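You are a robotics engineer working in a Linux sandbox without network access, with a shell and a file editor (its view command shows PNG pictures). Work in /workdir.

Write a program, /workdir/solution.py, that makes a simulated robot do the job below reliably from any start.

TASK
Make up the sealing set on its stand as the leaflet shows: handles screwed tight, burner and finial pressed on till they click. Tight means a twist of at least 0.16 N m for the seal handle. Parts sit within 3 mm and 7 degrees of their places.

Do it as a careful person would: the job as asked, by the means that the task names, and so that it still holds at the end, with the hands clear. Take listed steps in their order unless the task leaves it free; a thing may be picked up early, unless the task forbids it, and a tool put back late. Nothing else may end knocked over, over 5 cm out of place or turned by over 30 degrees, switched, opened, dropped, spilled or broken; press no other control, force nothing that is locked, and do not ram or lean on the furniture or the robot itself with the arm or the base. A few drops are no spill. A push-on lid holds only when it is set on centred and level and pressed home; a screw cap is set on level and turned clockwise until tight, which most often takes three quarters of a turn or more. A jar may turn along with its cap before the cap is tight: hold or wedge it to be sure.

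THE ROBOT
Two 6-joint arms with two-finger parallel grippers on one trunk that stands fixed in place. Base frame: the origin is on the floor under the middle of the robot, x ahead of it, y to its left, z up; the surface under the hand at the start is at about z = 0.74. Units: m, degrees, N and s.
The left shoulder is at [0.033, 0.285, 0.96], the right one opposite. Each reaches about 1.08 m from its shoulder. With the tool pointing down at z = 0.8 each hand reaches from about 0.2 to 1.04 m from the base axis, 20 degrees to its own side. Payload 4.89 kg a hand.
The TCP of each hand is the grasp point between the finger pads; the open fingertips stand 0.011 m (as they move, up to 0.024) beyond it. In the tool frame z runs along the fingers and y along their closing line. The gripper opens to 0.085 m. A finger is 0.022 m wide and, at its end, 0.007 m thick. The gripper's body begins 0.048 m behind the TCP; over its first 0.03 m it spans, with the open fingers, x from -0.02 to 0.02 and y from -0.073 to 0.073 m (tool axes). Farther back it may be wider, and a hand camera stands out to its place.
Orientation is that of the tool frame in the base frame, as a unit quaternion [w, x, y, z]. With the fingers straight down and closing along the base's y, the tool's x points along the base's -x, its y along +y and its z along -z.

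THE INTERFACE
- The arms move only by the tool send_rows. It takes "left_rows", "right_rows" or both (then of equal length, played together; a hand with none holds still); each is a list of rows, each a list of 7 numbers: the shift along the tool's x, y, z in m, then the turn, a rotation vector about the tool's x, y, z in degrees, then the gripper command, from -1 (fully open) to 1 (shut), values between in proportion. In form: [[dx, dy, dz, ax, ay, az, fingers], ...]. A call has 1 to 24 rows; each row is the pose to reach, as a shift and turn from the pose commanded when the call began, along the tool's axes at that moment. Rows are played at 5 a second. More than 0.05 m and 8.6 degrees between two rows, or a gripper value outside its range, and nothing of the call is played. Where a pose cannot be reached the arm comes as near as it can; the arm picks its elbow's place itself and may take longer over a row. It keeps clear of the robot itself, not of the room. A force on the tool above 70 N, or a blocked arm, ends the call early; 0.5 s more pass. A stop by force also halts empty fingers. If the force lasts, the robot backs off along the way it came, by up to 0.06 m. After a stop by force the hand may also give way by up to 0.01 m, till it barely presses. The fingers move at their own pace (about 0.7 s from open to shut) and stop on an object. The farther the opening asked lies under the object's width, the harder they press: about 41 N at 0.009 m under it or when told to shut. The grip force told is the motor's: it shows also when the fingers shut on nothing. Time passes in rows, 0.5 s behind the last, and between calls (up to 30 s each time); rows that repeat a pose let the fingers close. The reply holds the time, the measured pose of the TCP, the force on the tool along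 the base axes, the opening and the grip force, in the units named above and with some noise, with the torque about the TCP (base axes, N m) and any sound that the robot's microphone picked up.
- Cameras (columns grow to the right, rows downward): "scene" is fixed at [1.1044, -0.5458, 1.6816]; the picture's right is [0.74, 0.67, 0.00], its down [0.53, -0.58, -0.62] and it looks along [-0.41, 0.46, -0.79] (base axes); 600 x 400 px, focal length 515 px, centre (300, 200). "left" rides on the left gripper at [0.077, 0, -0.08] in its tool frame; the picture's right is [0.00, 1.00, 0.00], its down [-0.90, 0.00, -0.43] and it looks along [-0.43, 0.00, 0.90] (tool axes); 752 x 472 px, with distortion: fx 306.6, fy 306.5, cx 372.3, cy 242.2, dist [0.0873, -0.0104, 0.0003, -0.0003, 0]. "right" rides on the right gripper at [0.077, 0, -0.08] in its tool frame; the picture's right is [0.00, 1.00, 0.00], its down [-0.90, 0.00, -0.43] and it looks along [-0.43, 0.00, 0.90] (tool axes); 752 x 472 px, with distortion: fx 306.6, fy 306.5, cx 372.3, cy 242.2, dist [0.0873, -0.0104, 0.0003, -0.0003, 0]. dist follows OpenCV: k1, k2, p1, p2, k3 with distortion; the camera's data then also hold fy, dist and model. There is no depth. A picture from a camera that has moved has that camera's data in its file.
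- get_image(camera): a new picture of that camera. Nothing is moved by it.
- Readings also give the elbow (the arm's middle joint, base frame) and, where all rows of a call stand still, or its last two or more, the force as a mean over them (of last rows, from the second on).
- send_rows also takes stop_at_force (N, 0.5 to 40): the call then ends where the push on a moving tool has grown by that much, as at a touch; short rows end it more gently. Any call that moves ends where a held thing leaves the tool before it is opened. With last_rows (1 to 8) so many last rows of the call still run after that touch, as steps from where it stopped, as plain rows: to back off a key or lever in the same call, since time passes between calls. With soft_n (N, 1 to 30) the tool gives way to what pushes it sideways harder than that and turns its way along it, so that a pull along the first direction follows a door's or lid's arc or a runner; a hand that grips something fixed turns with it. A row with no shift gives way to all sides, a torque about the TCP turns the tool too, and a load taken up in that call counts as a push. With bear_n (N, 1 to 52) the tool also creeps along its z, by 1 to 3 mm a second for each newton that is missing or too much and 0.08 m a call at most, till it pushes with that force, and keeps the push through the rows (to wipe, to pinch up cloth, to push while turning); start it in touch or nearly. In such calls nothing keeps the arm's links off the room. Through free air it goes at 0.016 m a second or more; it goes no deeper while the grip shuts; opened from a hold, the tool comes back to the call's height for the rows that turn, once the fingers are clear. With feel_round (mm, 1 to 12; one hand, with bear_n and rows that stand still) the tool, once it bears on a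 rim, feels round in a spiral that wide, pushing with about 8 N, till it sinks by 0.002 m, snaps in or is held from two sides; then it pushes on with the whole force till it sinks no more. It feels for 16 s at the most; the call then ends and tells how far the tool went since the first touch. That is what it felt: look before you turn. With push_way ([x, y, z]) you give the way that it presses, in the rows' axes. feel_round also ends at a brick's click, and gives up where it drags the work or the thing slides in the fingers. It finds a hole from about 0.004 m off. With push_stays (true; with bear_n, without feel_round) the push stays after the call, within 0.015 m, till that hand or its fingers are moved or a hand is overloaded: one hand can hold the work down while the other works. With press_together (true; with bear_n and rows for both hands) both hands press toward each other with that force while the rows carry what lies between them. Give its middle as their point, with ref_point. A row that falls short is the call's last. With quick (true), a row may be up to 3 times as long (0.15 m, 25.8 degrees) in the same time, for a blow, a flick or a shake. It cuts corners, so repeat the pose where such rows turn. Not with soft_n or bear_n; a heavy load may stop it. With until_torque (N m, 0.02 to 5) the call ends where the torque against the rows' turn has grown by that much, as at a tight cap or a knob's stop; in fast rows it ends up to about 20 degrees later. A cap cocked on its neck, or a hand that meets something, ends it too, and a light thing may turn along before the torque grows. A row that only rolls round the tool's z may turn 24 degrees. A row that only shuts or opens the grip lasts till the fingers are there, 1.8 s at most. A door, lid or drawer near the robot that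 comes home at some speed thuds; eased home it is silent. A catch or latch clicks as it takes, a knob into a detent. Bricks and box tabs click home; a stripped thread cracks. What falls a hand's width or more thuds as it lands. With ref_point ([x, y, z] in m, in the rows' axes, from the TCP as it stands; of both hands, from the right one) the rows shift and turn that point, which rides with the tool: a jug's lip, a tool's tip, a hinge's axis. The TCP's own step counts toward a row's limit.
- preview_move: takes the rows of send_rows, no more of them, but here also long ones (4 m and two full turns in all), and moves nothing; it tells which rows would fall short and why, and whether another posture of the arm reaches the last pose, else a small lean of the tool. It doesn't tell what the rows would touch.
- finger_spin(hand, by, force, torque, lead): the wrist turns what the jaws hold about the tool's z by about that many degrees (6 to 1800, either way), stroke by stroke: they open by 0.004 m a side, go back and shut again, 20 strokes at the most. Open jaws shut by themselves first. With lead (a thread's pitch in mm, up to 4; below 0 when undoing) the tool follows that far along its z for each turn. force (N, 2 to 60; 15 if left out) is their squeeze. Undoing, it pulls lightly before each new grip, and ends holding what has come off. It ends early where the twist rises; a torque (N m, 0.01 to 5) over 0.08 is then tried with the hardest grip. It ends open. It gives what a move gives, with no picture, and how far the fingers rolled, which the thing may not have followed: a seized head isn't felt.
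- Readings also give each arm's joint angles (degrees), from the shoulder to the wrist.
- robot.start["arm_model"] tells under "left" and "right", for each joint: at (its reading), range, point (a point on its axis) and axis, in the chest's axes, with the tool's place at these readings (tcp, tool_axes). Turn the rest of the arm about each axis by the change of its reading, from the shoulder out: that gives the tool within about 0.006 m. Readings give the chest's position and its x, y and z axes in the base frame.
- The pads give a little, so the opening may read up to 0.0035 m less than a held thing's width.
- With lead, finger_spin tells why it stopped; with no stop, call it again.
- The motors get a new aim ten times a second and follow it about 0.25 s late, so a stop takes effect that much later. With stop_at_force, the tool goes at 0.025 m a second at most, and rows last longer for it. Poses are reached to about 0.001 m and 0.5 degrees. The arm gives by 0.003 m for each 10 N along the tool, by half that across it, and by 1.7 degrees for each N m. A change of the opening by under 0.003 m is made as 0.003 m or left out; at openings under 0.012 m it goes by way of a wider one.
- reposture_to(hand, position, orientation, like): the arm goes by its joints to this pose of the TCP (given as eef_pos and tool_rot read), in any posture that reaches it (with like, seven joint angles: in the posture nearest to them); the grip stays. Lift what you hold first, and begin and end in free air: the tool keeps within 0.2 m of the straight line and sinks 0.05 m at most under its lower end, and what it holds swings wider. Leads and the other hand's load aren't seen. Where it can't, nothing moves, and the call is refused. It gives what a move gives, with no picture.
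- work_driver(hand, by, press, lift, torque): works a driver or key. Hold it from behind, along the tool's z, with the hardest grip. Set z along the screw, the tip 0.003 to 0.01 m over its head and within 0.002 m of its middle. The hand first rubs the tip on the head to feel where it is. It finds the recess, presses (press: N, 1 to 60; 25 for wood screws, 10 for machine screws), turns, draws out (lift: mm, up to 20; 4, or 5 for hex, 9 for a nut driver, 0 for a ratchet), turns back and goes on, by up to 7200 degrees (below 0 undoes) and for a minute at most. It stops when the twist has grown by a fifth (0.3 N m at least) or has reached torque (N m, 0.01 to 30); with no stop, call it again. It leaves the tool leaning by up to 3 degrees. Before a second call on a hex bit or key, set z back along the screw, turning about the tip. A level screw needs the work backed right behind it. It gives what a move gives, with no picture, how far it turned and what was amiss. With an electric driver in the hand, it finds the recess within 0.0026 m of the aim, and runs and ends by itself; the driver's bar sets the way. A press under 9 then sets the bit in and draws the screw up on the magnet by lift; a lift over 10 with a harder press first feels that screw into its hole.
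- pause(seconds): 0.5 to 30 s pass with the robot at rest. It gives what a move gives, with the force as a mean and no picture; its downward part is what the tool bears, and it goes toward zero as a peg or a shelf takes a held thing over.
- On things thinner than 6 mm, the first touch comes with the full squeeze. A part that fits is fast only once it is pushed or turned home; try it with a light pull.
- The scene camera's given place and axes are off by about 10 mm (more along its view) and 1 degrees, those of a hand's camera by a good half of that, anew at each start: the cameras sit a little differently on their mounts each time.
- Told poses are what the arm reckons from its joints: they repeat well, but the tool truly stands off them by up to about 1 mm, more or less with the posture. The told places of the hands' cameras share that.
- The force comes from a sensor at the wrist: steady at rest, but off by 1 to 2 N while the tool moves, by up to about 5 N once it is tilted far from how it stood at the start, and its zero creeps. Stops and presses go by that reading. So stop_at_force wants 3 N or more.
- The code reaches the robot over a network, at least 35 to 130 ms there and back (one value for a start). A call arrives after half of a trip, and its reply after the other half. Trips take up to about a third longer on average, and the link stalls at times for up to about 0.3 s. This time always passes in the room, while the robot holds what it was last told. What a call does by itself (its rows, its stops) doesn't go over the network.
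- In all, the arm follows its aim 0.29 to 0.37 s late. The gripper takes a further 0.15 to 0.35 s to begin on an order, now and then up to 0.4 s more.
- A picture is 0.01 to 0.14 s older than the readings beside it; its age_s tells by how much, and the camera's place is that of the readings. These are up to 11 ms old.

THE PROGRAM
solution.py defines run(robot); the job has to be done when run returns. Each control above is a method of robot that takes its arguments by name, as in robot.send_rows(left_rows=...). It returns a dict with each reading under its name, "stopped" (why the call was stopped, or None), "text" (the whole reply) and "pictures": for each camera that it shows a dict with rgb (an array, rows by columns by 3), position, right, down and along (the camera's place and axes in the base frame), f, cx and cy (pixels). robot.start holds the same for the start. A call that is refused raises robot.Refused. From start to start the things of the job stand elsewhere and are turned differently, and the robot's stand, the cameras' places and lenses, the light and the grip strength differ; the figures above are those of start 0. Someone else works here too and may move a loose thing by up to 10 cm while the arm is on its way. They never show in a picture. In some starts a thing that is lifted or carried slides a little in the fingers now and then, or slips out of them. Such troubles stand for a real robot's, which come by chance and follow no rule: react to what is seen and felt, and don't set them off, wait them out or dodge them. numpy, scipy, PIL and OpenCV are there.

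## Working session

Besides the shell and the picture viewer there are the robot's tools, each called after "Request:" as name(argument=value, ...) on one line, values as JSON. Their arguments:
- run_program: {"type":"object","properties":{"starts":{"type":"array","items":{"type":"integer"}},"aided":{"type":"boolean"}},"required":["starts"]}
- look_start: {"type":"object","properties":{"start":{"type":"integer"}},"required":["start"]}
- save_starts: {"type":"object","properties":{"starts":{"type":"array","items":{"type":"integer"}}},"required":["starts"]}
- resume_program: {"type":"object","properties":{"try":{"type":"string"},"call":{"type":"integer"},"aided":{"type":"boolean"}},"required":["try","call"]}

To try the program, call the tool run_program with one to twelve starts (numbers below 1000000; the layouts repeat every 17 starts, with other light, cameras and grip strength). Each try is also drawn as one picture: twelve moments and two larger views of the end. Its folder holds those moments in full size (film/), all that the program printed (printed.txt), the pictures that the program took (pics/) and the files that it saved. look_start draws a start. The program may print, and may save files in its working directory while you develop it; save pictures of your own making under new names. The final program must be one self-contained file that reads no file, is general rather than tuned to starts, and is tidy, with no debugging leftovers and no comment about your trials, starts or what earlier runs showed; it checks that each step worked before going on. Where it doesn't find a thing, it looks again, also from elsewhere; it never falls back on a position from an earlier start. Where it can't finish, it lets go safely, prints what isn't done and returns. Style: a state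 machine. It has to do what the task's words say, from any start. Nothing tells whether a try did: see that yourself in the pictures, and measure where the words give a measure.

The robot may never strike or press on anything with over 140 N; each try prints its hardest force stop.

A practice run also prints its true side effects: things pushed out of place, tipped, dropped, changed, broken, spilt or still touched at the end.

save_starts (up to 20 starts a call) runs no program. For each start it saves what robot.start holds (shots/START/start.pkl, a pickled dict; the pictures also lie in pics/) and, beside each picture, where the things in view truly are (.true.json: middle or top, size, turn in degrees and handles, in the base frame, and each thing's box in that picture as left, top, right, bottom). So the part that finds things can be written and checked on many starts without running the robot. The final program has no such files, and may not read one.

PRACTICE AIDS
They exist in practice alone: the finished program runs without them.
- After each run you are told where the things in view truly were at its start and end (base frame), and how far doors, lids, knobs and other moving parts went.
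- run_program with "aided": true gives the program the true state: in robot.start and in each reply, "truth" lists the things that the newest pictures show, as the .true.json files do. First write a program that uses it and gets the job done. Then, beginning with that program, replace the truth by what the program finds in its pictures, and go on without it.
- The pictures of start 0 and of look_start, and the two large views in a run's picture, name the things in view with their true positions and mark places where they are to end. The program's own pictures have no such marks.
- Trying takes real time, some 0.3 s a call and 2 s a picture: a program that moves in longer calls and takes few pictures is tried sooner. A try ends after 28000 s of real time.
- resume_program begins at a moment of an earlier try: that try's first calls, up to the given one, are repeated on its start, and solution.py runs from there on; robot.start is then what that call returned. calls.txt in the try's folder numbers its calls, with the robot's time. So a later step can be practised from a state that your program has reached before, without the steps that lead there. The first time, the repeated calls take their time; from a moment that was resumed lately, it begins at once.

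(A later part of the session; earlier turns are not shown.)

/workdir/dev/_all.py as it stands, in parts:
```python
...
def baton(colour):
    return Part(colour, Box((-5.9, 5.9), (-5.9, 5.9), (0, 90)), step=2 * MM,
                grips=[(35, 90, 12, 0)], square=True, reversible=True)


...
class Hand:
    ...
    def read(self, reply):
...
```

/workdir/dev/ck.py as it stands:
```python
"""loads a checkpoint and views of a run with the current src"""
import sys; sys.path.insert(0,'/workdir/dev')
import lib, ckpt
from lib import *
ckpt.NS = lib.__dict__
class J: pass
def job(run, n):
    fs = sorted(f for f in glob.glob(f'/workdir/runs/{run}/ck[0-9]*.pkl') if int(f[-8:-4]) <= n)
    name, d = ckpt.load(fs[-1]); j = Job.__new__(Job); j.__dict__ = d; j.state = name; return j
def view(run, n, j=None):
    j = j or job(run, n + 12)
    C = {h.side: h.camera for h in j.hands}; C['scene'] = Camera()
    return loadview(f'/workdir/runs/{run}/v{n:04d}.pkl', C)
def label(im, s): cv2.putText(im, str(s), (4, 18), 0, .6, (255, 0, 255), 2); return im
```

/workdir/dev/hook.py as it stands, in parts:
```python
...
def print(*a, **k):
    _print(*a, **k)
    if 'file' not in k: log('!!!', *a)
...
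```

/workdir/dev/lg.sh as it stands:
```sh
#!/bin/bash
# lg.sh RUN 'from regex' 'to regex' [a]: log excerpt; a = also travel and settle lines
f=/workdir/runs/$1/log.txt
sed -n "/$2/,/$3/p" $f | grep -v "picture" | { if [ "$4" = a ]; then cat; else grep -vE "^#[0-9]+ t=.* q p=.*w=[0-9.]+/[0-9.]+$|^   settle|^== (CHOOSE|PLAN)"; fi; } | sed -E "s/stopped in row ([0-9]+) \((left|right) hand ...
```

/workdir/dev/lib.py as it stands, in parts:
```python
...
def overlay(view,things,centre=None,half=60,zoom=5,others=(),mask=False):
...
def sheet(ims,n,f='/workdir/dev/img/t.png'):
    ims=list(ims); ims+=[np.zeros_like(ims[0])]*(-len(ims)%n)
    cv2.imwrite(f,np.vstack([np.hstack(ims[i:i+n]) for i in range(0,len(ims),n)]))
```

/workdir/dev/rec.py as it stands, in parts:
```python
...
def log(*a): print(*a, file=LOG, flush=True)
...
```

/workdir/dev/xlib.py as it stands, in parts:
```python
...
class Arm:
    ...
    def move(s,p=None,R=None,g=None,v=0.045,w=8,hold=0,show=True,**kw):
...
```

Request:
run_program(starts=[2,3,5,7,8,9,13,15])

```text
start 2: the program ran to its end; ended at 873 s after 439 calls; force stops 0; side effects: none; picture: runs/015_start2/film.png
truly, at the start (base frame, m): sealing stand middle [0.723, -0.044, 0.777], turned 73.0 degrees; seal die middle [0.718, -0.375, 0.769], turned 83.0 degrees; seal ferrule middle [0.654, -0.36, 0.751], turned 77.0 degrees; seal die middle [0.731, -0.317, 0.769], turned 72.0 degrees; seal ferrule middle [0.646, -0.293, 0.751], turned -13.0 degrees; seal die middle [0.745, -0.258, 0.769], turned 80.0 degrees; seal ferrule middle [0.68, -0.243, 0.751], turned 77.0 degrees; spirit lamp middle [0.738, 0.157, 0.769], turned -43.0 degrees; lamp snuffer middle [0.778, 0.285, 0.758], turned 77.0 degrees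; ribbon spool middle [0.843, 0.216, 0.753], turned 77.0 degrees; ribbon spool middle [0.827, 0.149, 0.753], turned 77.0 degrees; wax baton middle [0.709, 0.302, 0.79], turned 77.0 degrees; wax baton middle [0.691, 0.22, 0.79], turned 77.0 degrees; wax baton middle [0.681, 0.179, 0.79], turned 77.0 degrees; wax baton middle [0.7, 0.261, 0.79], turned 77.0 degrees; seal handle middle [0.587, -0.345, 0.779], turned 77.0 degrees
truly, at the end (base frame, m): sealing stand middle [0.723, -0.043, 0.777], turned 73.0 degrees; seal die middle [0.651, -0.124, 0.778], turned 70.0 degrees; seal ferrule middle [0.688, -0.005, 0.786], turned 91.0 degrees; seal die middle [0.688, -0.005, 0.778], turned -20.0 degrees; seal ferrule middle [0.651, -0.125, 0.786], turned -13.0 degrees; seal die middle [0.67, -0.065, 0.778], turned 70.0 degrees; seal ferrule middle [0.669, -0.065, 0.786], turned 76.0 degrees; spirit lamp middle [0.71, 0.059, 0.778], turned -30.0 degrees; lamp snuffer middle [0.71, 0.059, 0.821], turned 60.0 degrees; ribbon spool middle [0.791, 0.028, 0.776], turned 75.0 degrees; ribbon spool middle [0.789, 0.028, 0.793], turned 75.0 degrees; wax baton middle [0.742, -0.154, 0.799], turned -17.0 degrees; wax baton middle [0.754, -0.113, 0.799], turned -107.0 degrees; wax baton middle [0.767, -0.073, 0.799], turned -17.0 degrees; wax baton middle [0.779, -0.033, 0.799], turned -16.0 degrees; seal handle middle [0.67, -0.065, 0.826], turned -108.0 degrees
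die 3, GRASP: the right arm was stopped on its way
The sealing set is made up.
time 873.0 calls 439

start 3: the program ran to its end; ended at 1099 s after 591 calls; force stops 0; side effects: none; picture: runs/015_start3/film.png
truly, at the start (base frame, m): sealing stand middle [0.75, -0.046, 0.777], turned 75.0 degrees; seal die middle [0.722, -0.369, 0.769], turned 82.0 degrees; seal ferrule middle [0.658, -0.353, 0.751], turned 76.0 degrees; seal die middle [0.736, -0.311, 0.769], turned 71.0 degrees; seal ferrule middle [0.672, -0.27, 0.751], turned -7.0 degrees; seal die middle [0.759, -0.267, 0.769], turned 36.0 degrees; seal ferrule middle [0.704, -0.223, 0.751], turned 144.0 degrees; spirit lamp middle [0.763, 0.158, 0.769], turned 77.0 degrees; lamp snuffer middle [0.79, 0.275, 0.758], turned 77.0 degrees; ribbon spool middle [0.845, 0.262, 0.753], turned -21.0 degrees; ribbon spool middle [0.839, 0.138, 0.753], turned 77.0 degrees; wax baton middle [0.721, 0.291, 0.79], turned 77.0 degrees; wax baton middle [0.702, 0.21, 0.79], turned 77.0 degrees; wax baton middle [0.693, 0.169, 0.79], turned 77.0 degrees; wax baton middle [0.711, 0.25, 0.79], turned 77.0 degrees; seal handle middle [0.592, -0.337, 0.779], turned 76.0 degrees
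truly, at the end (base frame, m): sealing stand middle [0.75, -0.046, 0.777], turned 75.0 degrees; seal die middle [0.681, -0.128, 0.778], turned 72.0 degrees; seal die middle [0.714, -0.008, 0.778], turned 72.0 degrees; seal die middle [0.697, -0.068, 0.778], turned -18.0 degrees; spirit lamp middle [0.735, 0.056, 0.778], turned 31.0 degrees; lamp snuffer middle [0.735, 0.056, 0.821], turned 62.0 degrees; ribbon spool middle [0.815, 0.028, 0.776], turned -21.0 degrees; ribbon spool middle [0.814, 0.028, 0.793], turned 77.0 degrees; wax baton middle [0.772, -0.155, 0.799], turned -16.0 degrees; wax baton middle [0.824, -0.161, 0.746], turned 171.0 degrees; wax baton middle [0.693, 0.169, 0.79], turned 77.0 degrees; wax baton middle [0.711, 0.25, 0.79], turned 77.0 degrees; seal handle middle [0.697, -0.068, 0.826], turned -110.0 degrees; seal handle middle [0.681, -0.128, 0.826], turned -114.0 degrees; seal handle middle [0.714, -0.008, 0.826], turned -102.0 degrees; lamp burner middle [0.735, 0.056, 0.809], turned 91.0 degrees
baton 1 (red), CHECK: the part is not in its place
baton 2 (red), PLAN: no part can be got at
baton 2 (red), PLAN: no part can be got at
baton 2 (red), PLAN: no part can be got at
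baton 2 (red), PLAN: no part can be got at
baton 2 (red), FIND: the part is nowhere to be seen
baton 2 (red), PLAN: no part can be got at
baton 2 (red), PLAN: no part can be got at
baton 2 (red), GRASP: the fingers shut to 0 mm, not on the part
baton 2 (red), APPROACH: the part is not where it was
Not done: baton 2 (red), baton 3 (green), baton 4 (blue)
time 1098.8 calls 591

start 5: the program ran to its end; ended at 1127 s after 493 calls; force stops 0; side effects: none; picture: runs/015_start5/film.png
truly, at the start (base frame, m): sealing stand middle [0.807, -0.044, 0.777], turned -163.0 degrees; seal die middle [0.898, -0.337, 0.769], turned 107.0 degrees; seal ferrule middle [0.833, -0.35, 0.751], turned 101.0 degrees; seal die middle [0.886, -0.278, 0.769], turned 96.0 degrees; seal ferrule middle [0.821, -0.291, 0.751], turned 101.0 degrees; seal die middle [0.886, -0.211, 0.769], turned 105.0 degrees; seal ferrule middle [0.785, -0.225, 0.751], turned -158.0 degrees; spirit lamp middle [0.709, 0.173, 0.769], turned 101.0 degrees; lamp snuffer middle [0.686, 0.291, 0.758], turned 101.0 degrees; ribbon spool middle [0.811, 0.418, 0.748], turned -10.0 degrees; ribbon spool middle [0.786, 0.186, 0.753], turned 101.0 degrees; wax baton middle [0.616, 0.279, 0.79], turned 101.0 degrees; wax baton middle [0.632, 0.196, 0.79], turned 101.0 degrees; wax baton middle [0.64, 0.155, 0.79], turned 101.0 degrees; wax baton middle [0.624, 0.237, 0.79], turned 101.0 degrees; seal handle middle [0.766, -0.363, 0.779], turned 101.0 degrees
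truly, at the end (base frame, m): sealing stand middle [0.807, -0.044, 0.777], turned -163.0 degrees; seal die middle [0.796, -0.094, 0.778], turned 104.0 degrees; seal ferrule middle [0.855, -0.076, 0.786], turned 116.0 degrees; seal die middle [0.914, -0.058, 0.778], turned 104.0 degrees; seal ferrule middle [0.915, -0.058, 0.786], turned 116.0 degrees; seal die middle [0.855, -0.076, 0.778], turned 104.0 degrees; seal ferrule middle [0.795, -0.095, 0.786], turned -158.0 degrees; spirit lamp middle [0.731, -0.113, 0.778], turned 88.0 degrees; lamp snuffer middle [0.732, -0.113, 0.821], turned 73.0 degrees; ribbon spool middle [0.711, -0.028, 0.776], turned -50.0 degrees; ribbon spool middle [0.711, -0.029, 0.793], turned 88.0 degrees; wax baton middle [0.888, 0.034, 0.799], turned -163.0 degrees; wax baton middle [0.848, 0.021, 0.799], turned -163.0 degrees; wax baton middle [0.812, 0.01, 0.799], turned 107.0 degrees; wax baton middle [0.786, 0.003, 0.804], turned 107.0 degrees; seal handle middle [0.855, -0.076, 0.826], turned -83.0 degrees
baton 1 (red), INSERT: the part does not go home
baton 2 (red), INSERT: the part does not go home
The sealing set is made up.
time 1127.0 calls 493

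start 7: the program ran to its end; ended at 977 s after 481 calls; force stops 0; side effects: none; picture: runs/015_start7/film.png
truly, at the start (base frame, m): sealing stand middle [0.735, 0.039, 0.777], turned 90.0 degrees; seal die middle [0.82, -0.279, 0.769], turned 97.0 degrees; seal ferrule middle [0.754, -0.281, 0.751], turned 91.0 degrees; seal die middle [0.818, -0.219, 0.769], turned 86.0 degrees; seal ferrule middle [0.745, -0.194, 0.751], turned -91.0 degrees; seal die middle [0.817, -0.159, 0.769], turned 94.0 degrees; seal ferrule middle [0.767, -0.146, 0.751], turned -170.0 degrees; spirit lamp middle [0.719, 0.255, 0.769], turned 91.0 degrees; lamp snuffer middle [0.716, 0.375, 0.758], turned 91.0 degrees; ribbon spool middle [0.795, 0.324, 0.753], turned 91.0 degrees; ribbon spool middle [0.797, 0.255, 0.753], turned 91.0 degrees; wax baton middle [0.645, 0.375, 0.79], turned 91.0 degrees; wax baton middle [0.647, 0.291, 0.79], turned 91.0 degrees; wax baton middle [0.648, 0.249, 0.79], turned 91.0 degrees; wax baton middle [0.646, 0.333, 0.79], turned 91.0 degrees; seal handle middle [0.686, -0.283, 0.779], turned 91.0 degrees
truly, at the end (base frame, m): sealing stand middle [0.735, 0.039, 0.777], turned 90.0 degrees; seal die middle [0.689, 0.003, 0.778], turned 89.0 degrees; seal ferrule middle [0.69, -0.059, 0.786], turned 104.0 degrees; seal die middle [0.69, 0.065, 0.778], turned 87.0 degrees; seal ferrule middle [0.689, 0.002, 0.786], turned -126.0 degrees; seal die middle [0.69, -0.059, 0.778], turned 87.0 degrees; seal ferrule middle [0.689, 0.064, 0.786], turned -172.0 degrees; spirit lamp middle [0.691, 0.132, 0.778], turned 91.0 degrees; lamp snuffer middle [0.691, 0.132, 0.821], turned 61.0 degrees; ribbon spool middle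 [0.777, 0.127, 0.776], turned 77.0 degrees; ribbon spool middle [0.777, 0.127, 0.793], turned 76.0 degrees; wax baton middle [0.785, -0.061, 0.799], turned -1.0 degrees; wax baton middle [0.784, -0.023, 0.799], turned 90.0 degrees; wax baton middle [0.786, 0.004, 0.804], turned 0.0 degrees; wax baton middle [0.784, 0.064, 0.799], turned 180.0 degrees; seal handle middle [0.69, -0.059, 0.826], turned -101.0 degrees
handle 3, APPROACH: there is no room for the right arm
lamp, APPROACH: a green baton nearby is not where it was
burner, GRASP: the fingers shut to 0 mm, not on the part
baton 4 (blue), INSERT: the part does not go home
baton 4 (blue), INSERT: the part does not go home
The sealing set is made up.
time 977.0 calls 481

start 8: the program ran to its end; ended at 985 s after 522 calls; force stops 0; side effects: none; picture: runs/015_start8/film.png
truly, at the start (base frame, m): sealing stand middle [0.771, 0.259, 0.777], turned 20.0 degrees; seal die middle [0.858, -0.056, 0.769], turned 111.0 degrees; seal ferrule middle [0.794, -0.073, 0.751], turned 105.0 degrees; seal die middle [0.843, 0.002, 0.769], turned 100.0 degrees; seal ferrule middle [0.779, -0.015, 0.751], turned 105.0 degrees; seal die middle [0.828, 0.06, 0.769], turned 108.0 degrees; seal ferrule middle [0.764, 0.043, 0.751], turned 105.0 degrees; spirit lamp middle [0.637, 0.441, 0.769], turned 105.0 degrees; lamp snuffer middle [0.607, 0.557, 0.758], turned 105.0 degrees; ribbon spool middle [0.724, 0.676, 0.748], turned -126.0 degrees; ribbon spool middle [0.713, 0.459, 0.753], turned 105.0 degrees; wax baton middle [0.538, 0.54, 0.79], turned 105.0 degrees; wax baton middle [0.559, 0.459, 0.79], turned 105.0 degrees; wax baton middle [0.57, 0.418, 0.79], turned 105.0 degrees; wax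 baton middle [0.549, 0.5, 0.79], turned 105.0 degrees; seal handle middle [0.728, -0.09, 0.779], turned 105.0 degrees
truly, at the end (base frame, m): sealing stand middle [0.771, 0.259, 0.777], turned 20.0 degrees; seal die middle [0.78, 0.31, 0.778], turned -163.0 degrees; seal ferrule middle [0.722, 0.289, 0.786], turned 138.0 degrees; seal die middle [0.722, 0.289, 0.778], turned 107.0 degrees; seal ferrule middle [0.781, 0.31, 0.786], turned 121.0 degrees; seal die middle [0.664, 0.267, 0.778], turned 107.0 degrees; seal ferrule middle [0.663, 0.267, 0.786], turned 121.0 degrees; spirit lamp middle [0.846, 0.331, 0.778], turned 95.0 degrees; lamp snuffer middle [0.846, 0.331, 0.821], turned 80.0 degrees; ribbon spool middle [0.868, 0.249, 0.776], turned -166.0 degrees; ribbon spool middle [0.868, 0.249, 0.793], turned 80.0 degrees; wax baton middle [0.694, 0.178, 0.799], turned 21.0 degrees; wax baton middle [0.734, 0.192, 0.799], turned 21.0 degrees; wax baton middle [0.773, 0.206, 0.799], turned 110.0 degrees; wax baton middle [0.813, 0.22, 0.799], turned 111.0 degrees; seal handle middle [0.664, 0.267, 0.826], turned -72.0 degrees
survey, SURVEY: the lamp tray is not in sight
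survey, SURVEY: the lamp tray is not in sight
baton 3 (green), INSERT: the part does not go home
baton 3 (green), INSERT: the part does not go home
The sealing set is made up.
time 984.5 calls 522

start 9: the program ran to its end; ended at 948 s after 456 calls; force stops 0; side effects: none; picture: runs/015_start9/film.png
truly, at the start (base frame, m): sealing stand middle [0.793, 0.134, 0.777], turned -2.0 degrees; seal die middle [0.875, -0.141, 0.769], turned 107.0 degrees; seal ferrule middle [0.81, -0.153, 0.751], turned 101.0 degrees; seal die middle [0.864, -0.082, 0.769], turned 96.0 degrees; seal ferrule middle [0.799, -0.094, 0.751], turned 101.0 degrees; seal die middle [0.853, -0.023, 0.769], turned 104.0 degrees; seal ferrule middle [0.788, -0.035, 0.751], turned 101.0 degrees; spirit lamp middle [0.699, 0.367, 0.769], turned 18.0 degrees; lamp snuffer middle [0.669, 0.489, 0.758], turned 101.0 degrees; ribbon spool middle [0.755, 0.451, 0.753], turned 101.0 degrees; ribbon spool middle [0.768, 0.383, 0.753], turned 101.0 degrees; wax baton middle [0.599, 0.477, 0.79], turned 101.0 degrees; wax baton middle [0.614, 0.394, 0.79], turned 101.0 degrees; wax baton middle [0.622, 0.353, 0.79], turned 101.0 degrees; wax baton middle [0.606, 0.435, 0.79], turned 101.0 degrees; seal handle middle [0.743, -0.166, 0.779], turned 101.0 degrees
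truly, at the end (base frame, m): sealing stand middle [0.793, 0.134, 0.777], turned -2.0 degrees; seal die middle [0.82, 0.178, 0.778], turned 176.0 degrees; seal ferrule middle [0.821, 0.178, 0.786], turned 126.0 degrees; seal die middle [0.758, 0.18, 0.778], turned 86.0 degrees; seal ferrule middle [0.696, 0.182, 0.786], turned 126.0 degrees; seal die middle [0.696, 0.182, 0.778], turned 86.0 degrees; seal ferrule middle [0.759, 0.18, 0.786], turned 98.0 degrees; spirit lamp middle [0.888, 0.174, 0.778], turned 16.0 degrees; lamp snuffer middle [0.889, 0.174, 0.821], turned 83.0 degrees; ribbon spool middle [0.878, 0.088, 0.776], turned 69.0 degrees; ribbon spool middle [0.879, 0.089, 0.793], turned 67.0 degrees; wax baton middle [0.691, 0.086, 0.799], turned -2.0 degrees; wax baton middle [0.777, 0.105, 0.774], turned 96.0 degrees; wax baton middle [0.622, 0.353, 0.79], turned 101.0 degrees; wax baton middle [0.606, 0.435, 0.79], turned 101.0 degrees; seal handle middle [0.758, 0.18, 0.826], turned -80.0 degrees
baton 2 (red), CHECK: the part is not in its place
baton 2 (red), PLAN: no part can be got at
baton 2 (red), PLAN: no part can be got at
baton 2 (red), PLAN: no part can be got at
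baton 2 (red), PLAN: no part can be got at
baton 2 (red), PLAN: no part can be got at
baton 2 (red), PLAN: no part can be got at
baton 2 (red), PLAN: no part can be got at
baton 2 (red), PLAN: no part can be got at
Not done: baton 2 (red), baton 3 (green), baton 4 (blue)
time 948.1 calls 456

start 13: the program ran to its end; ended at 847 s after 464 calls; force stops 0; side effects: none; picture: runs/015_start13/film.png
truly, at the start (base frame, m): sealing stand middle [0.741, -0.071, 0.777], turned 93.0 degrees; seal die middle [0.819, -0.393, 0.769], turned 100.0 degrees; seal ferrule middle [0.753, -0.397, 0.751], turned 94.0 degrees; seal die middle [0.815, -0.333, 0.769], turned 89.0 degrees; seal ferrule middle [0.749, -0.337, 0.751], turned 94.0 degrees; seal die middle [0.767, -0.291, 0.769], turned 176.0 degrees; seal ferrule middle [0.725, -0.292, 0.751], turned 144.0 degrees; spirit lamp middle [0.684, 0.129, 0.769], turned 95.0 degrees; lamp snuffer middle [0.675, 0.248, 0.758], turned 95.0 degrees; ribbon spool middle [0.774, 0.352, 0.748], turned -15.0 degrees; ribbon spool middle [0.762, 0.133, 0.753], turned 95.0 degrees; wax baton middle [0.604, 0.244, 0.79], turned 95.0 degrees; wax baton middle [0.61, 0.16, 0.79], turned 95.0 degrees; wax baton middle [0.614, 0.118, 0.79], turned 95.0 degrees; wax baton middle [0.607, 0.202, 0.79], turned 95.0 degrees; seal handle middle [0.685, -0.402, 0.779], turned 94.0 degrees
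truly, at the end (base frame, m): sealing stand middle [0.741, -0.071, 0.777], turned 93.0 degrees; seal die middle [0.695, -0.047, 0.778], turned 91.0 degrees; seal ferrule middle [0.695, -0.048, 0.786], turned 129.0 degrees; seal die middle [0.698, -0.109, 0.778], turned 90.0 degrees; seal ferrule middle [0.698, -0.109, 0.786], turned 110.0 degrees; seal die middle [0.701, -0.171, 0.778], turned -180.0 degrees; seal ferrule middle [0.701, -0.171, 0.786], turned 145.0 degrees; spirit lamp middle [0.694, 0.021, 0.778], turned 129.0 degrees; lamp snuffer middle [0.694, 0.021, 0.821], turned 83.0 degrees; ribbon spool middle [0.779, 0.019, 0.776], turned -42.0 degrees; ribbon spool middle [0.779, 0.019, 0.793], turned 68.0 degrees; wax baton middle [0.797, -0.168, 0.799], turned 3.0 degrees; wax baton middle [0.794, -0.126, 0.799], turned -87.0 degrees; wax baton middle [0.792, -0.084, 0.799], turned -177.0 degrees; wax baton middle [0.79, -0.043, 0.799], turned -177.0 degrees; seal handle middle [0.698, -0.109, 0.826], turned -84.0 degrees
lamp, APPROACH: the part is not where it was
burner, APPROACH: a blue baton nearby is not where it was
baton 2 (red), INSERT: the part does not go home
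baton 2 (red), INSERT: the part does not go home
The sealing set is made up.
time 847.3 calls 464

start 15: the program ran to its end; ended at 982 s after 465 calls; force stops 0; side effects: wax stick0 is still touched; picture: runs/015_start15/film.png
truly, at the start (base frame, m): sealing stand middle [0.806, -0.039, 0.777], turned 7.0 degrees; seal die middle [0.83, -0.397, 0.769], turned 99.0 degrees; seal ferrule middle [0.764, -0.401, 0.751], turned 93.0 degrees; seal die middle [0.827, -0.337, 0.769], turned 88.0 degrees; seal ferrule middle [0.812, -0.269, 0.751], turned -146.0 degrees; seal die middle [0.682, -0.226, 0.764], turned 135.0 degrees; seal ferrule middle [0.759, -0.362, 0.751], turned 45.0 degrees; spirit lamp middle [0.714, 0.135, 0.769], turned 93.0 degrees; lamp snuffer middle [0.708, 0.254, 0.758], turned 93.0 degrees; ribbon spool middle [0.789, 0.206, 0.753], turned 93.0 degrees; ribbon spool middle [0.792, 0.137, 0.753], turned 93.0 degrees; wax baton middle [0.637, 0.252, 0.79], turned 93.0 degrees; wax baton middle [0.642, 0.168, 0.79], turned 93.0 degrees; wax baton middle [0.644, 0.126, 0.79], turned 93.0 degrees; wax baton middle [0.64, 0.21, 0.79], turned 93.0 degrees; seal handle middle [0.696, -0.404, 0.779], turned 93.0 degrees
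truly, at the end (base frame, m): sealing stand middle [0.806, -0.039, 0.777], turned 7.0 degrees; seal die middle [0.826, 0.009, 0.778], turned 95.0 degrees; seal die middle [0.764, 0.001, 0.778], turned 95.0 degrees; seal ferrule middle [0.826, 0.009, 0.786], turned 158.0 degrees; seal die middle [0.703, -0.007, 0.778], turned -175.0 degrees; seal ferrule middle [0.765, 0.001, 0.786], turned 65.0 degrees; spirit lamp middle [0.894, 0.016, 0.778], turned 100.0 degrees; lamp snuffer middle [0.894, 0.016, 0.821], turned 70.0 degrees; ribbon spool middle [0.898, -0.07, 0.776], turned 76.0 degrees; ribbon spool middle [0.899, -0.07, 0.793], turned 91.0 degrees; wax baton middle [0.783, -0.319, 0.785], turned 0.0 degrees; wax baton middle [0.64, 0.21, 0.79], turned 93.0 degrees; seal handle middle [0.764, 0.001, 0.826], turned -71.0 degrees; seal handle middle [0.826, 0.009, 0.826], turned 158.0 degrees; seal handle middle [0.703, -0.007, 0.826], turned -85.0 degrees; lamp burner middle [0.894, 0.016, 0.809], turned 9.0 degrees
handle 3, GRASP: the fingers met something on their way
lamp, INSERT: the part does not go home
baton 2 (red), INSERT: the part does not go in
baton 2 (red), INSERT: the part does not go in
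baton 2 (red), SET_DOWN: something is in the way of the part
baton 2 (red), SET_DOWN: something is in the way of the part
baton 2 (red), SET_DOWN: something is in the way of the part
baton 2 (red), SET_DOWN: something is in the way of the part
baton 2 (red), SET_DOWN: something is in the way of the part
baton 2 (red), SET_DOWN: something is in the way of the part
baton 2 (red), SET_DOWN: something is in the way of the part
baton 2 (red), FINISH: something is in the way of the part
Not done: baton 2 (red), baton 3 (green), baton 4 (blue)
time 981.8 calls 465
```

```bash
cd /workdir
W=190 dev/lg.sh 015_start7 'PLAN .baton 3' 'XXX' | grep -vE "refit_stand|== (APPROACH|GRASP|CHECK)| r 1 \{\}| l 1 \{\}|sf5" | sed -E 's/ T=\[[^]]*\]//; s/ pick .* goal/ goal/' | grep -vE "fit_seated.*(die|ferrule|handle|lamp|burner|snuffer|spool|finial)"
```

```text
 plan_step 0.4s: left cost 0.6 pitch 0 tip [ 0. 0. 32.] open 21.0 final True goal [784.81 23.4 753.1 ] yaw -90.0
== CARRY [baton 3 (green)] after call 422
 fit_held 0.1s: d=[-3.03 -0.46 15.85] turn=[ 0. -5.69 -0.1 ] sup=(0.831477165222168, 103)
== INSERT [baton 3 (green)] after call 424
#426 t=885.5 l 8 {sf4} p=[785.5 22.8 824.1] F=[-0.9, 0.0, 1.9] w=12.2/46.8
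 fit_seated 0.0s: green baton like 0.7 d=[ 0.09 0.01 -0.19] at [-16.57 -49.91 13.81]
 plan_step 0.4s: left cost 0.6 pitch 0 tip [ 0. 0. 32.] open 21.0 final True goal [784.84 65.26 752.96] yaw -90.1
== CARRY [baton 4 (blue)] after call 435
 fit_held 0.2s: d=[-3.18 -0.42 10.48] turn=[-0.11 -2.01 -0.19] sup=(0.9061470627784729, 103)
== INSERT [baton 4 (blue)] after call 437
#439 t=907.7 l 8 {sf4} p=[785.2 68.5 824.2] F=[0.0, -0.3, 1.6] w=12.2/47.8 STOP8
#440 t=908.9 l 3 {sf4} p=[785.2 68.5 824.2] F=[0.1, -0.3, 1.2] w=12.2/46.8 STOP3
#441 t=910.0 l 3 {sf4} p=[785.1 68.5 824.2] F=[0.2, -0.2, 0.8] w=12.2/46.7 STOP3
#442 t=911.2 l 3 {sf4} p=[785.8 68. 824.4] F=[0.3, -0.2, 1.0] w=12.2/46.9 STOP3
!!! baton 4 (blue), INSERT: the part does not go home
== RECOVER [baton 4 (blue)] after call 442
#443 t=912.3 l 2 {} p=[785.8 68. 824.4] F=[0.0, -0.2, 0.2] w=12.2/46.9
== CARRY [baton 4 (blue)] after call 444
 fit_held 0.0s: d=[ 0. -0.02 -0.1 ] turn=[ 0.02 0.01 -0.04] sup=(0.8650128841400146, 103)
== INSERT [baton 4 (blue)] after call 446
#448 t=919.4 l 8 {sf4} p=[785.3 67.3 824. ] F=[-0.2, -0.1, 0.7] w=12.2/46.5 STOP8
#449 t=920.5 l 3 {sf4} p=[785.2 67.2 824. ] F=[0.2, -0.2, 0.7] w=12.2/47.3 STOP3
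#450 t=921.6 l 3 {sf4} p=[785.2 67.2 824. ] F=[0.0, -0.2, 1.2] w=12.2/46.7 STOP3
#451 t=922.8 l 3 {sf4} p=[785.1 67.2 824. ] F=[0.3, -0.4, 1.0] w=12.2/47.0 STOP3
!!! baton 4 (blue), INSERT: the part does not go home
== RECOVER [baton 4 (blue)] after call 451
#452 t=923.9 l 2 {} p=[785.1 67.2 824. ] F=[-0.2, -0.1, 0.0] w=12.2/46.9
 plan_aside 0.1s: left cost 0.2 pitch 0 tip [ 0. 0. 32.] open 21.0 final False goal [774.64 299.13 745. ] yaw 0.0
== CARRY [baton 4 (blue)] after call 453
 fit_held 0.0s: d=[ 0.01 -0.05 -0.42] turn=[-0.11 -0. 0.04] sup=(0.8243120908737183, 103)
== SET_DOWN [baton 4 (blue)] after call 455
#457 t=932.7 l 5 {sf4} p=[771.8 299.1 809.2] F=[0.0, -0.4, -0.2] w=12.2/46.7
 plan_step 0.1s: left cost 0.8 pitch 0 tip [ 0. 0. 32.] open 21.0 final True goal [784.63 65.14 752.79] yaw 90.0
== CARRY [baton 4 (blue)] after call 465
 fit_held 0.0s: d=[ 0. -0.53 -0.52] turn=[ 0.06 0. -0.13] sup=(0.7279943227767944, 103)
== INSERT [baton 4 (blue)] after call 467
#469 t=952.1 l 8 {sf4} p=[784.5 64.5 824.7] F=[-0.2, -0.1, 1.5] w=12.2/47.3 STOP4
#470 t=961.3 l 4 {'bear_n': 10, 'feel_round': 3, } p=[784.2 69.2 810.7] F=[-0.1, 0.2, 0.8] w=12.2/47.2 the left tool went since the first touch: [-0.0004, 0.0046, -0.01
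#471 t=962.7 l 2 {sf4} p=[784.2 69.2 810.7] F=[0.1, -0.1, 1.0] w=12.2/46.8 STOP2
 fit_seated 0.0s: blue baton like 0.81 d=[ 0.11 -0.01 2.33] at [ 30.48 -49.33 16.33]
== INSPECT [baton 4 (blue)] after call 474
 fit_seated 0.0s: red baton like 0.82 d=[ 1.12 0.04 -0.26] at [-100.05 -50.45 13.74]
 fit_seated 0.0s: red baton like 0.24 d=[ 0.82 -0.53 -5.26] at [-59. -50.64 8.74]
 fit_seated 0.0s: green baton like 0.23 d=[ 1.05 -0.07 0.09] at [-16.64 -50.97 14.09]
 fit_seated 0.0s: blue baton like 0.65 d=[ 0.29 -3.76 -1.75] at [ 26.72 -49.61 12.25]
== FINISH [baton 4 (blue)] after call 480
!!! The sealing set is made up.
!!! time 977.0 calls 481
```

View /workdir/runs/015_start7/film.png

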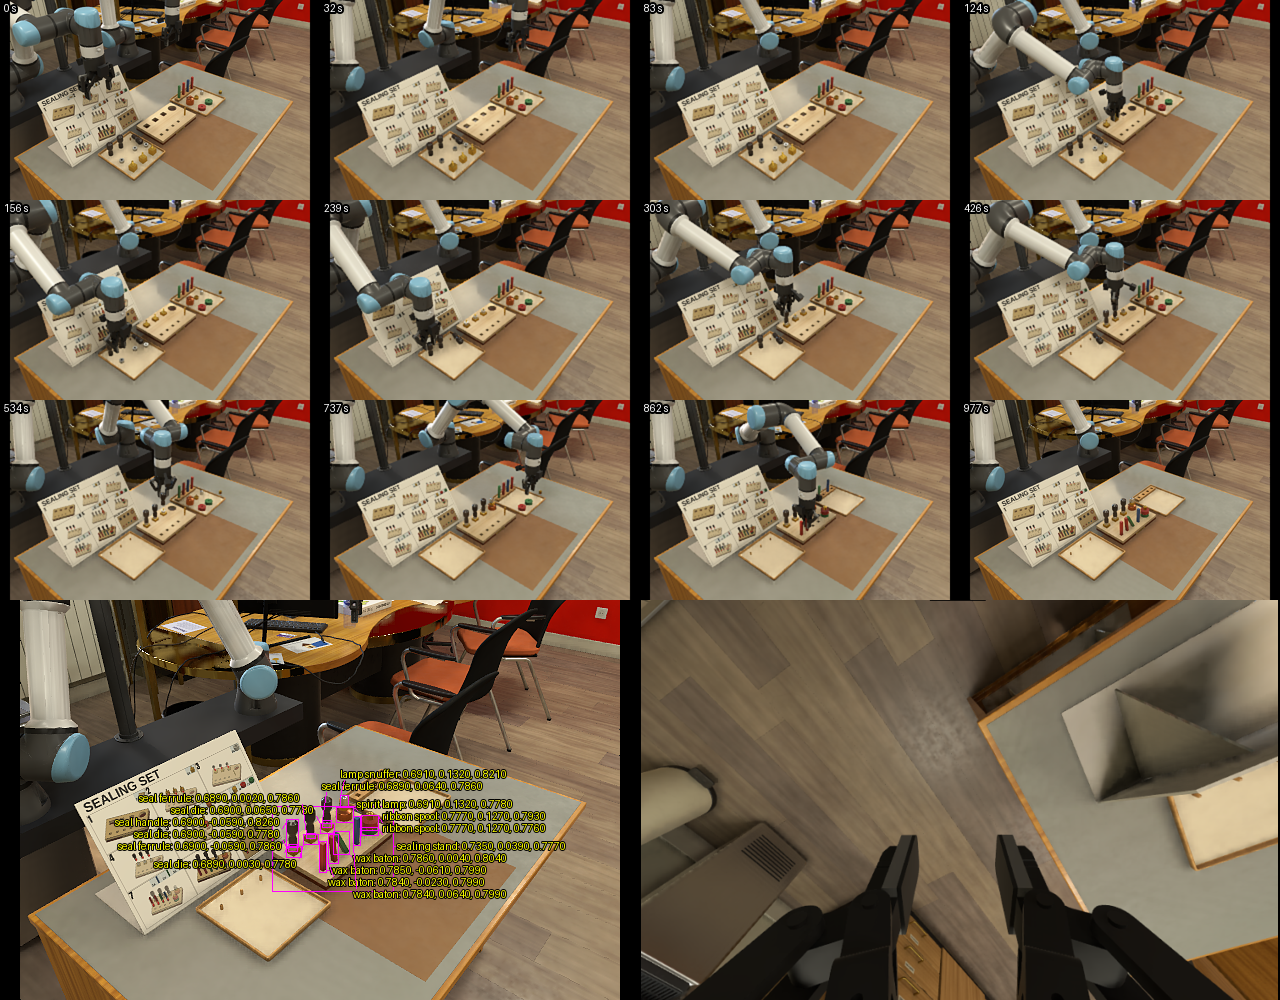

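```bash
cd /workdir && cat > dev/t2.py <<'EOF'
from ck import *
import re
ims=[]
for run in sys.argv[1:]:
    L=open(f'/workdir/runs/{run}/log.txt').read()
    for m in list(re.finditer(r'== CARRY \[(baton[^\]]*)\] after call \d+\n(?:#.*\n)*?#(\d+) picture.*\n   fit_held \S+ (.*)',L))[:5]:
        n=int(m[2]); j=job(run,n); v=view(run,n,j); p=j.move.part; v.carried=[p]
        print(run,n,m[1],m[3][:75])
        im=overlay(v,[p],zoom=2)[2*170:2*472,2*300:2*445]; ims.append(label(im,f'{run[9:]}:{n}'))
sheet(ims,7 if len(ims)>12 else 5)
EOF
cd dev; python t2.py 015_start7 015_start15 015_start13
```

```text
015_start7 394 baton 1 (red) d=[-0.   -0.46  0.5 ] turn=[ 0.01  0.   -0.11] sup=(0.7985767126083374, 103
015_start7 409 baton 2 (red) d=[-0.01 -0.31 -0.36] turn=[-0.03 -0.   -0.07] sup=(0.7620038986206055, 103
015_start7 424 baton 3 (green) d=[-3.03 -0.46 15.85] turn=[ 0.   -5.69 -0.1 ] sup=(0.831477165222168, 103)
015_start7 437 baton 4 (blue) d=[-3.18 -0.42 10.48] turn=[-0.11 -2.01 -0.19] sup=(0.9061470627784729, 103
015_start7 446 baton 4 (blue) d=[ 0.   -0.02 -0.1 ] turn=[ 0.02  0.01 -0.04] sup=(0.8650128841400146, 103
015_start15 388 baton 1 (red) d=[ 0.   -0.68  0.34] turn=[0.19 0.01 0.19] sup=(0.6962852478027344, 147)
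015_start15 403 baton 2 (red) d=[ 0.01 -0.85 -0.09] turn=[-0.12  0.    0.31] sup=(0.6080784201622009, 147
015_start15 413 baton 2 (red) d=[ 0.01 -0.17 -0.72] turn=[-0.42  0.   -0.05] sup=(0.6700868606567383, 147
015_start15 423 baton 2 (red) d=[ 0.   -0.02 -0.55] turn=[-0.15  0.   -0.01] sup=(0.6972708106040955, 147
015_start15 429 baton 2 (red) d=[-0.   -0.03 -2.67] turn=[-0.01 -0.   -0.11] sup=(0.8756452798843384, 142
015_start13 365 baton 1 (red) d=[-0.   -0.23 -0.39] turn=[ 0.14 -0.   -0.07] sup=(0.705078125, 90)
015_start13 378 baton 2 (red) d=[-2.08 -0.17  7.82] turn=[-0.18 -4.29 -0.14] sup=(0.7092578411102295, 103
015_start13 387 baton 2 (red) d=[-0.01 -0.05 -0.78] turn=[-0.14 -0.    0.02] sup=(0.7568899989128113, 103
015_start13 396 baton 2 (red) d=[-0.    0.04 -0.27] turn=[ 0.07 -0.    0.13] sup=(0.7516858577728271, 103
015_start13 408 baton 2 (red) d=[-0.   -0.09  0.6 ] turn=[ 0.11  0.   -0.02] sup=(0.7980409264564514, 90)
```

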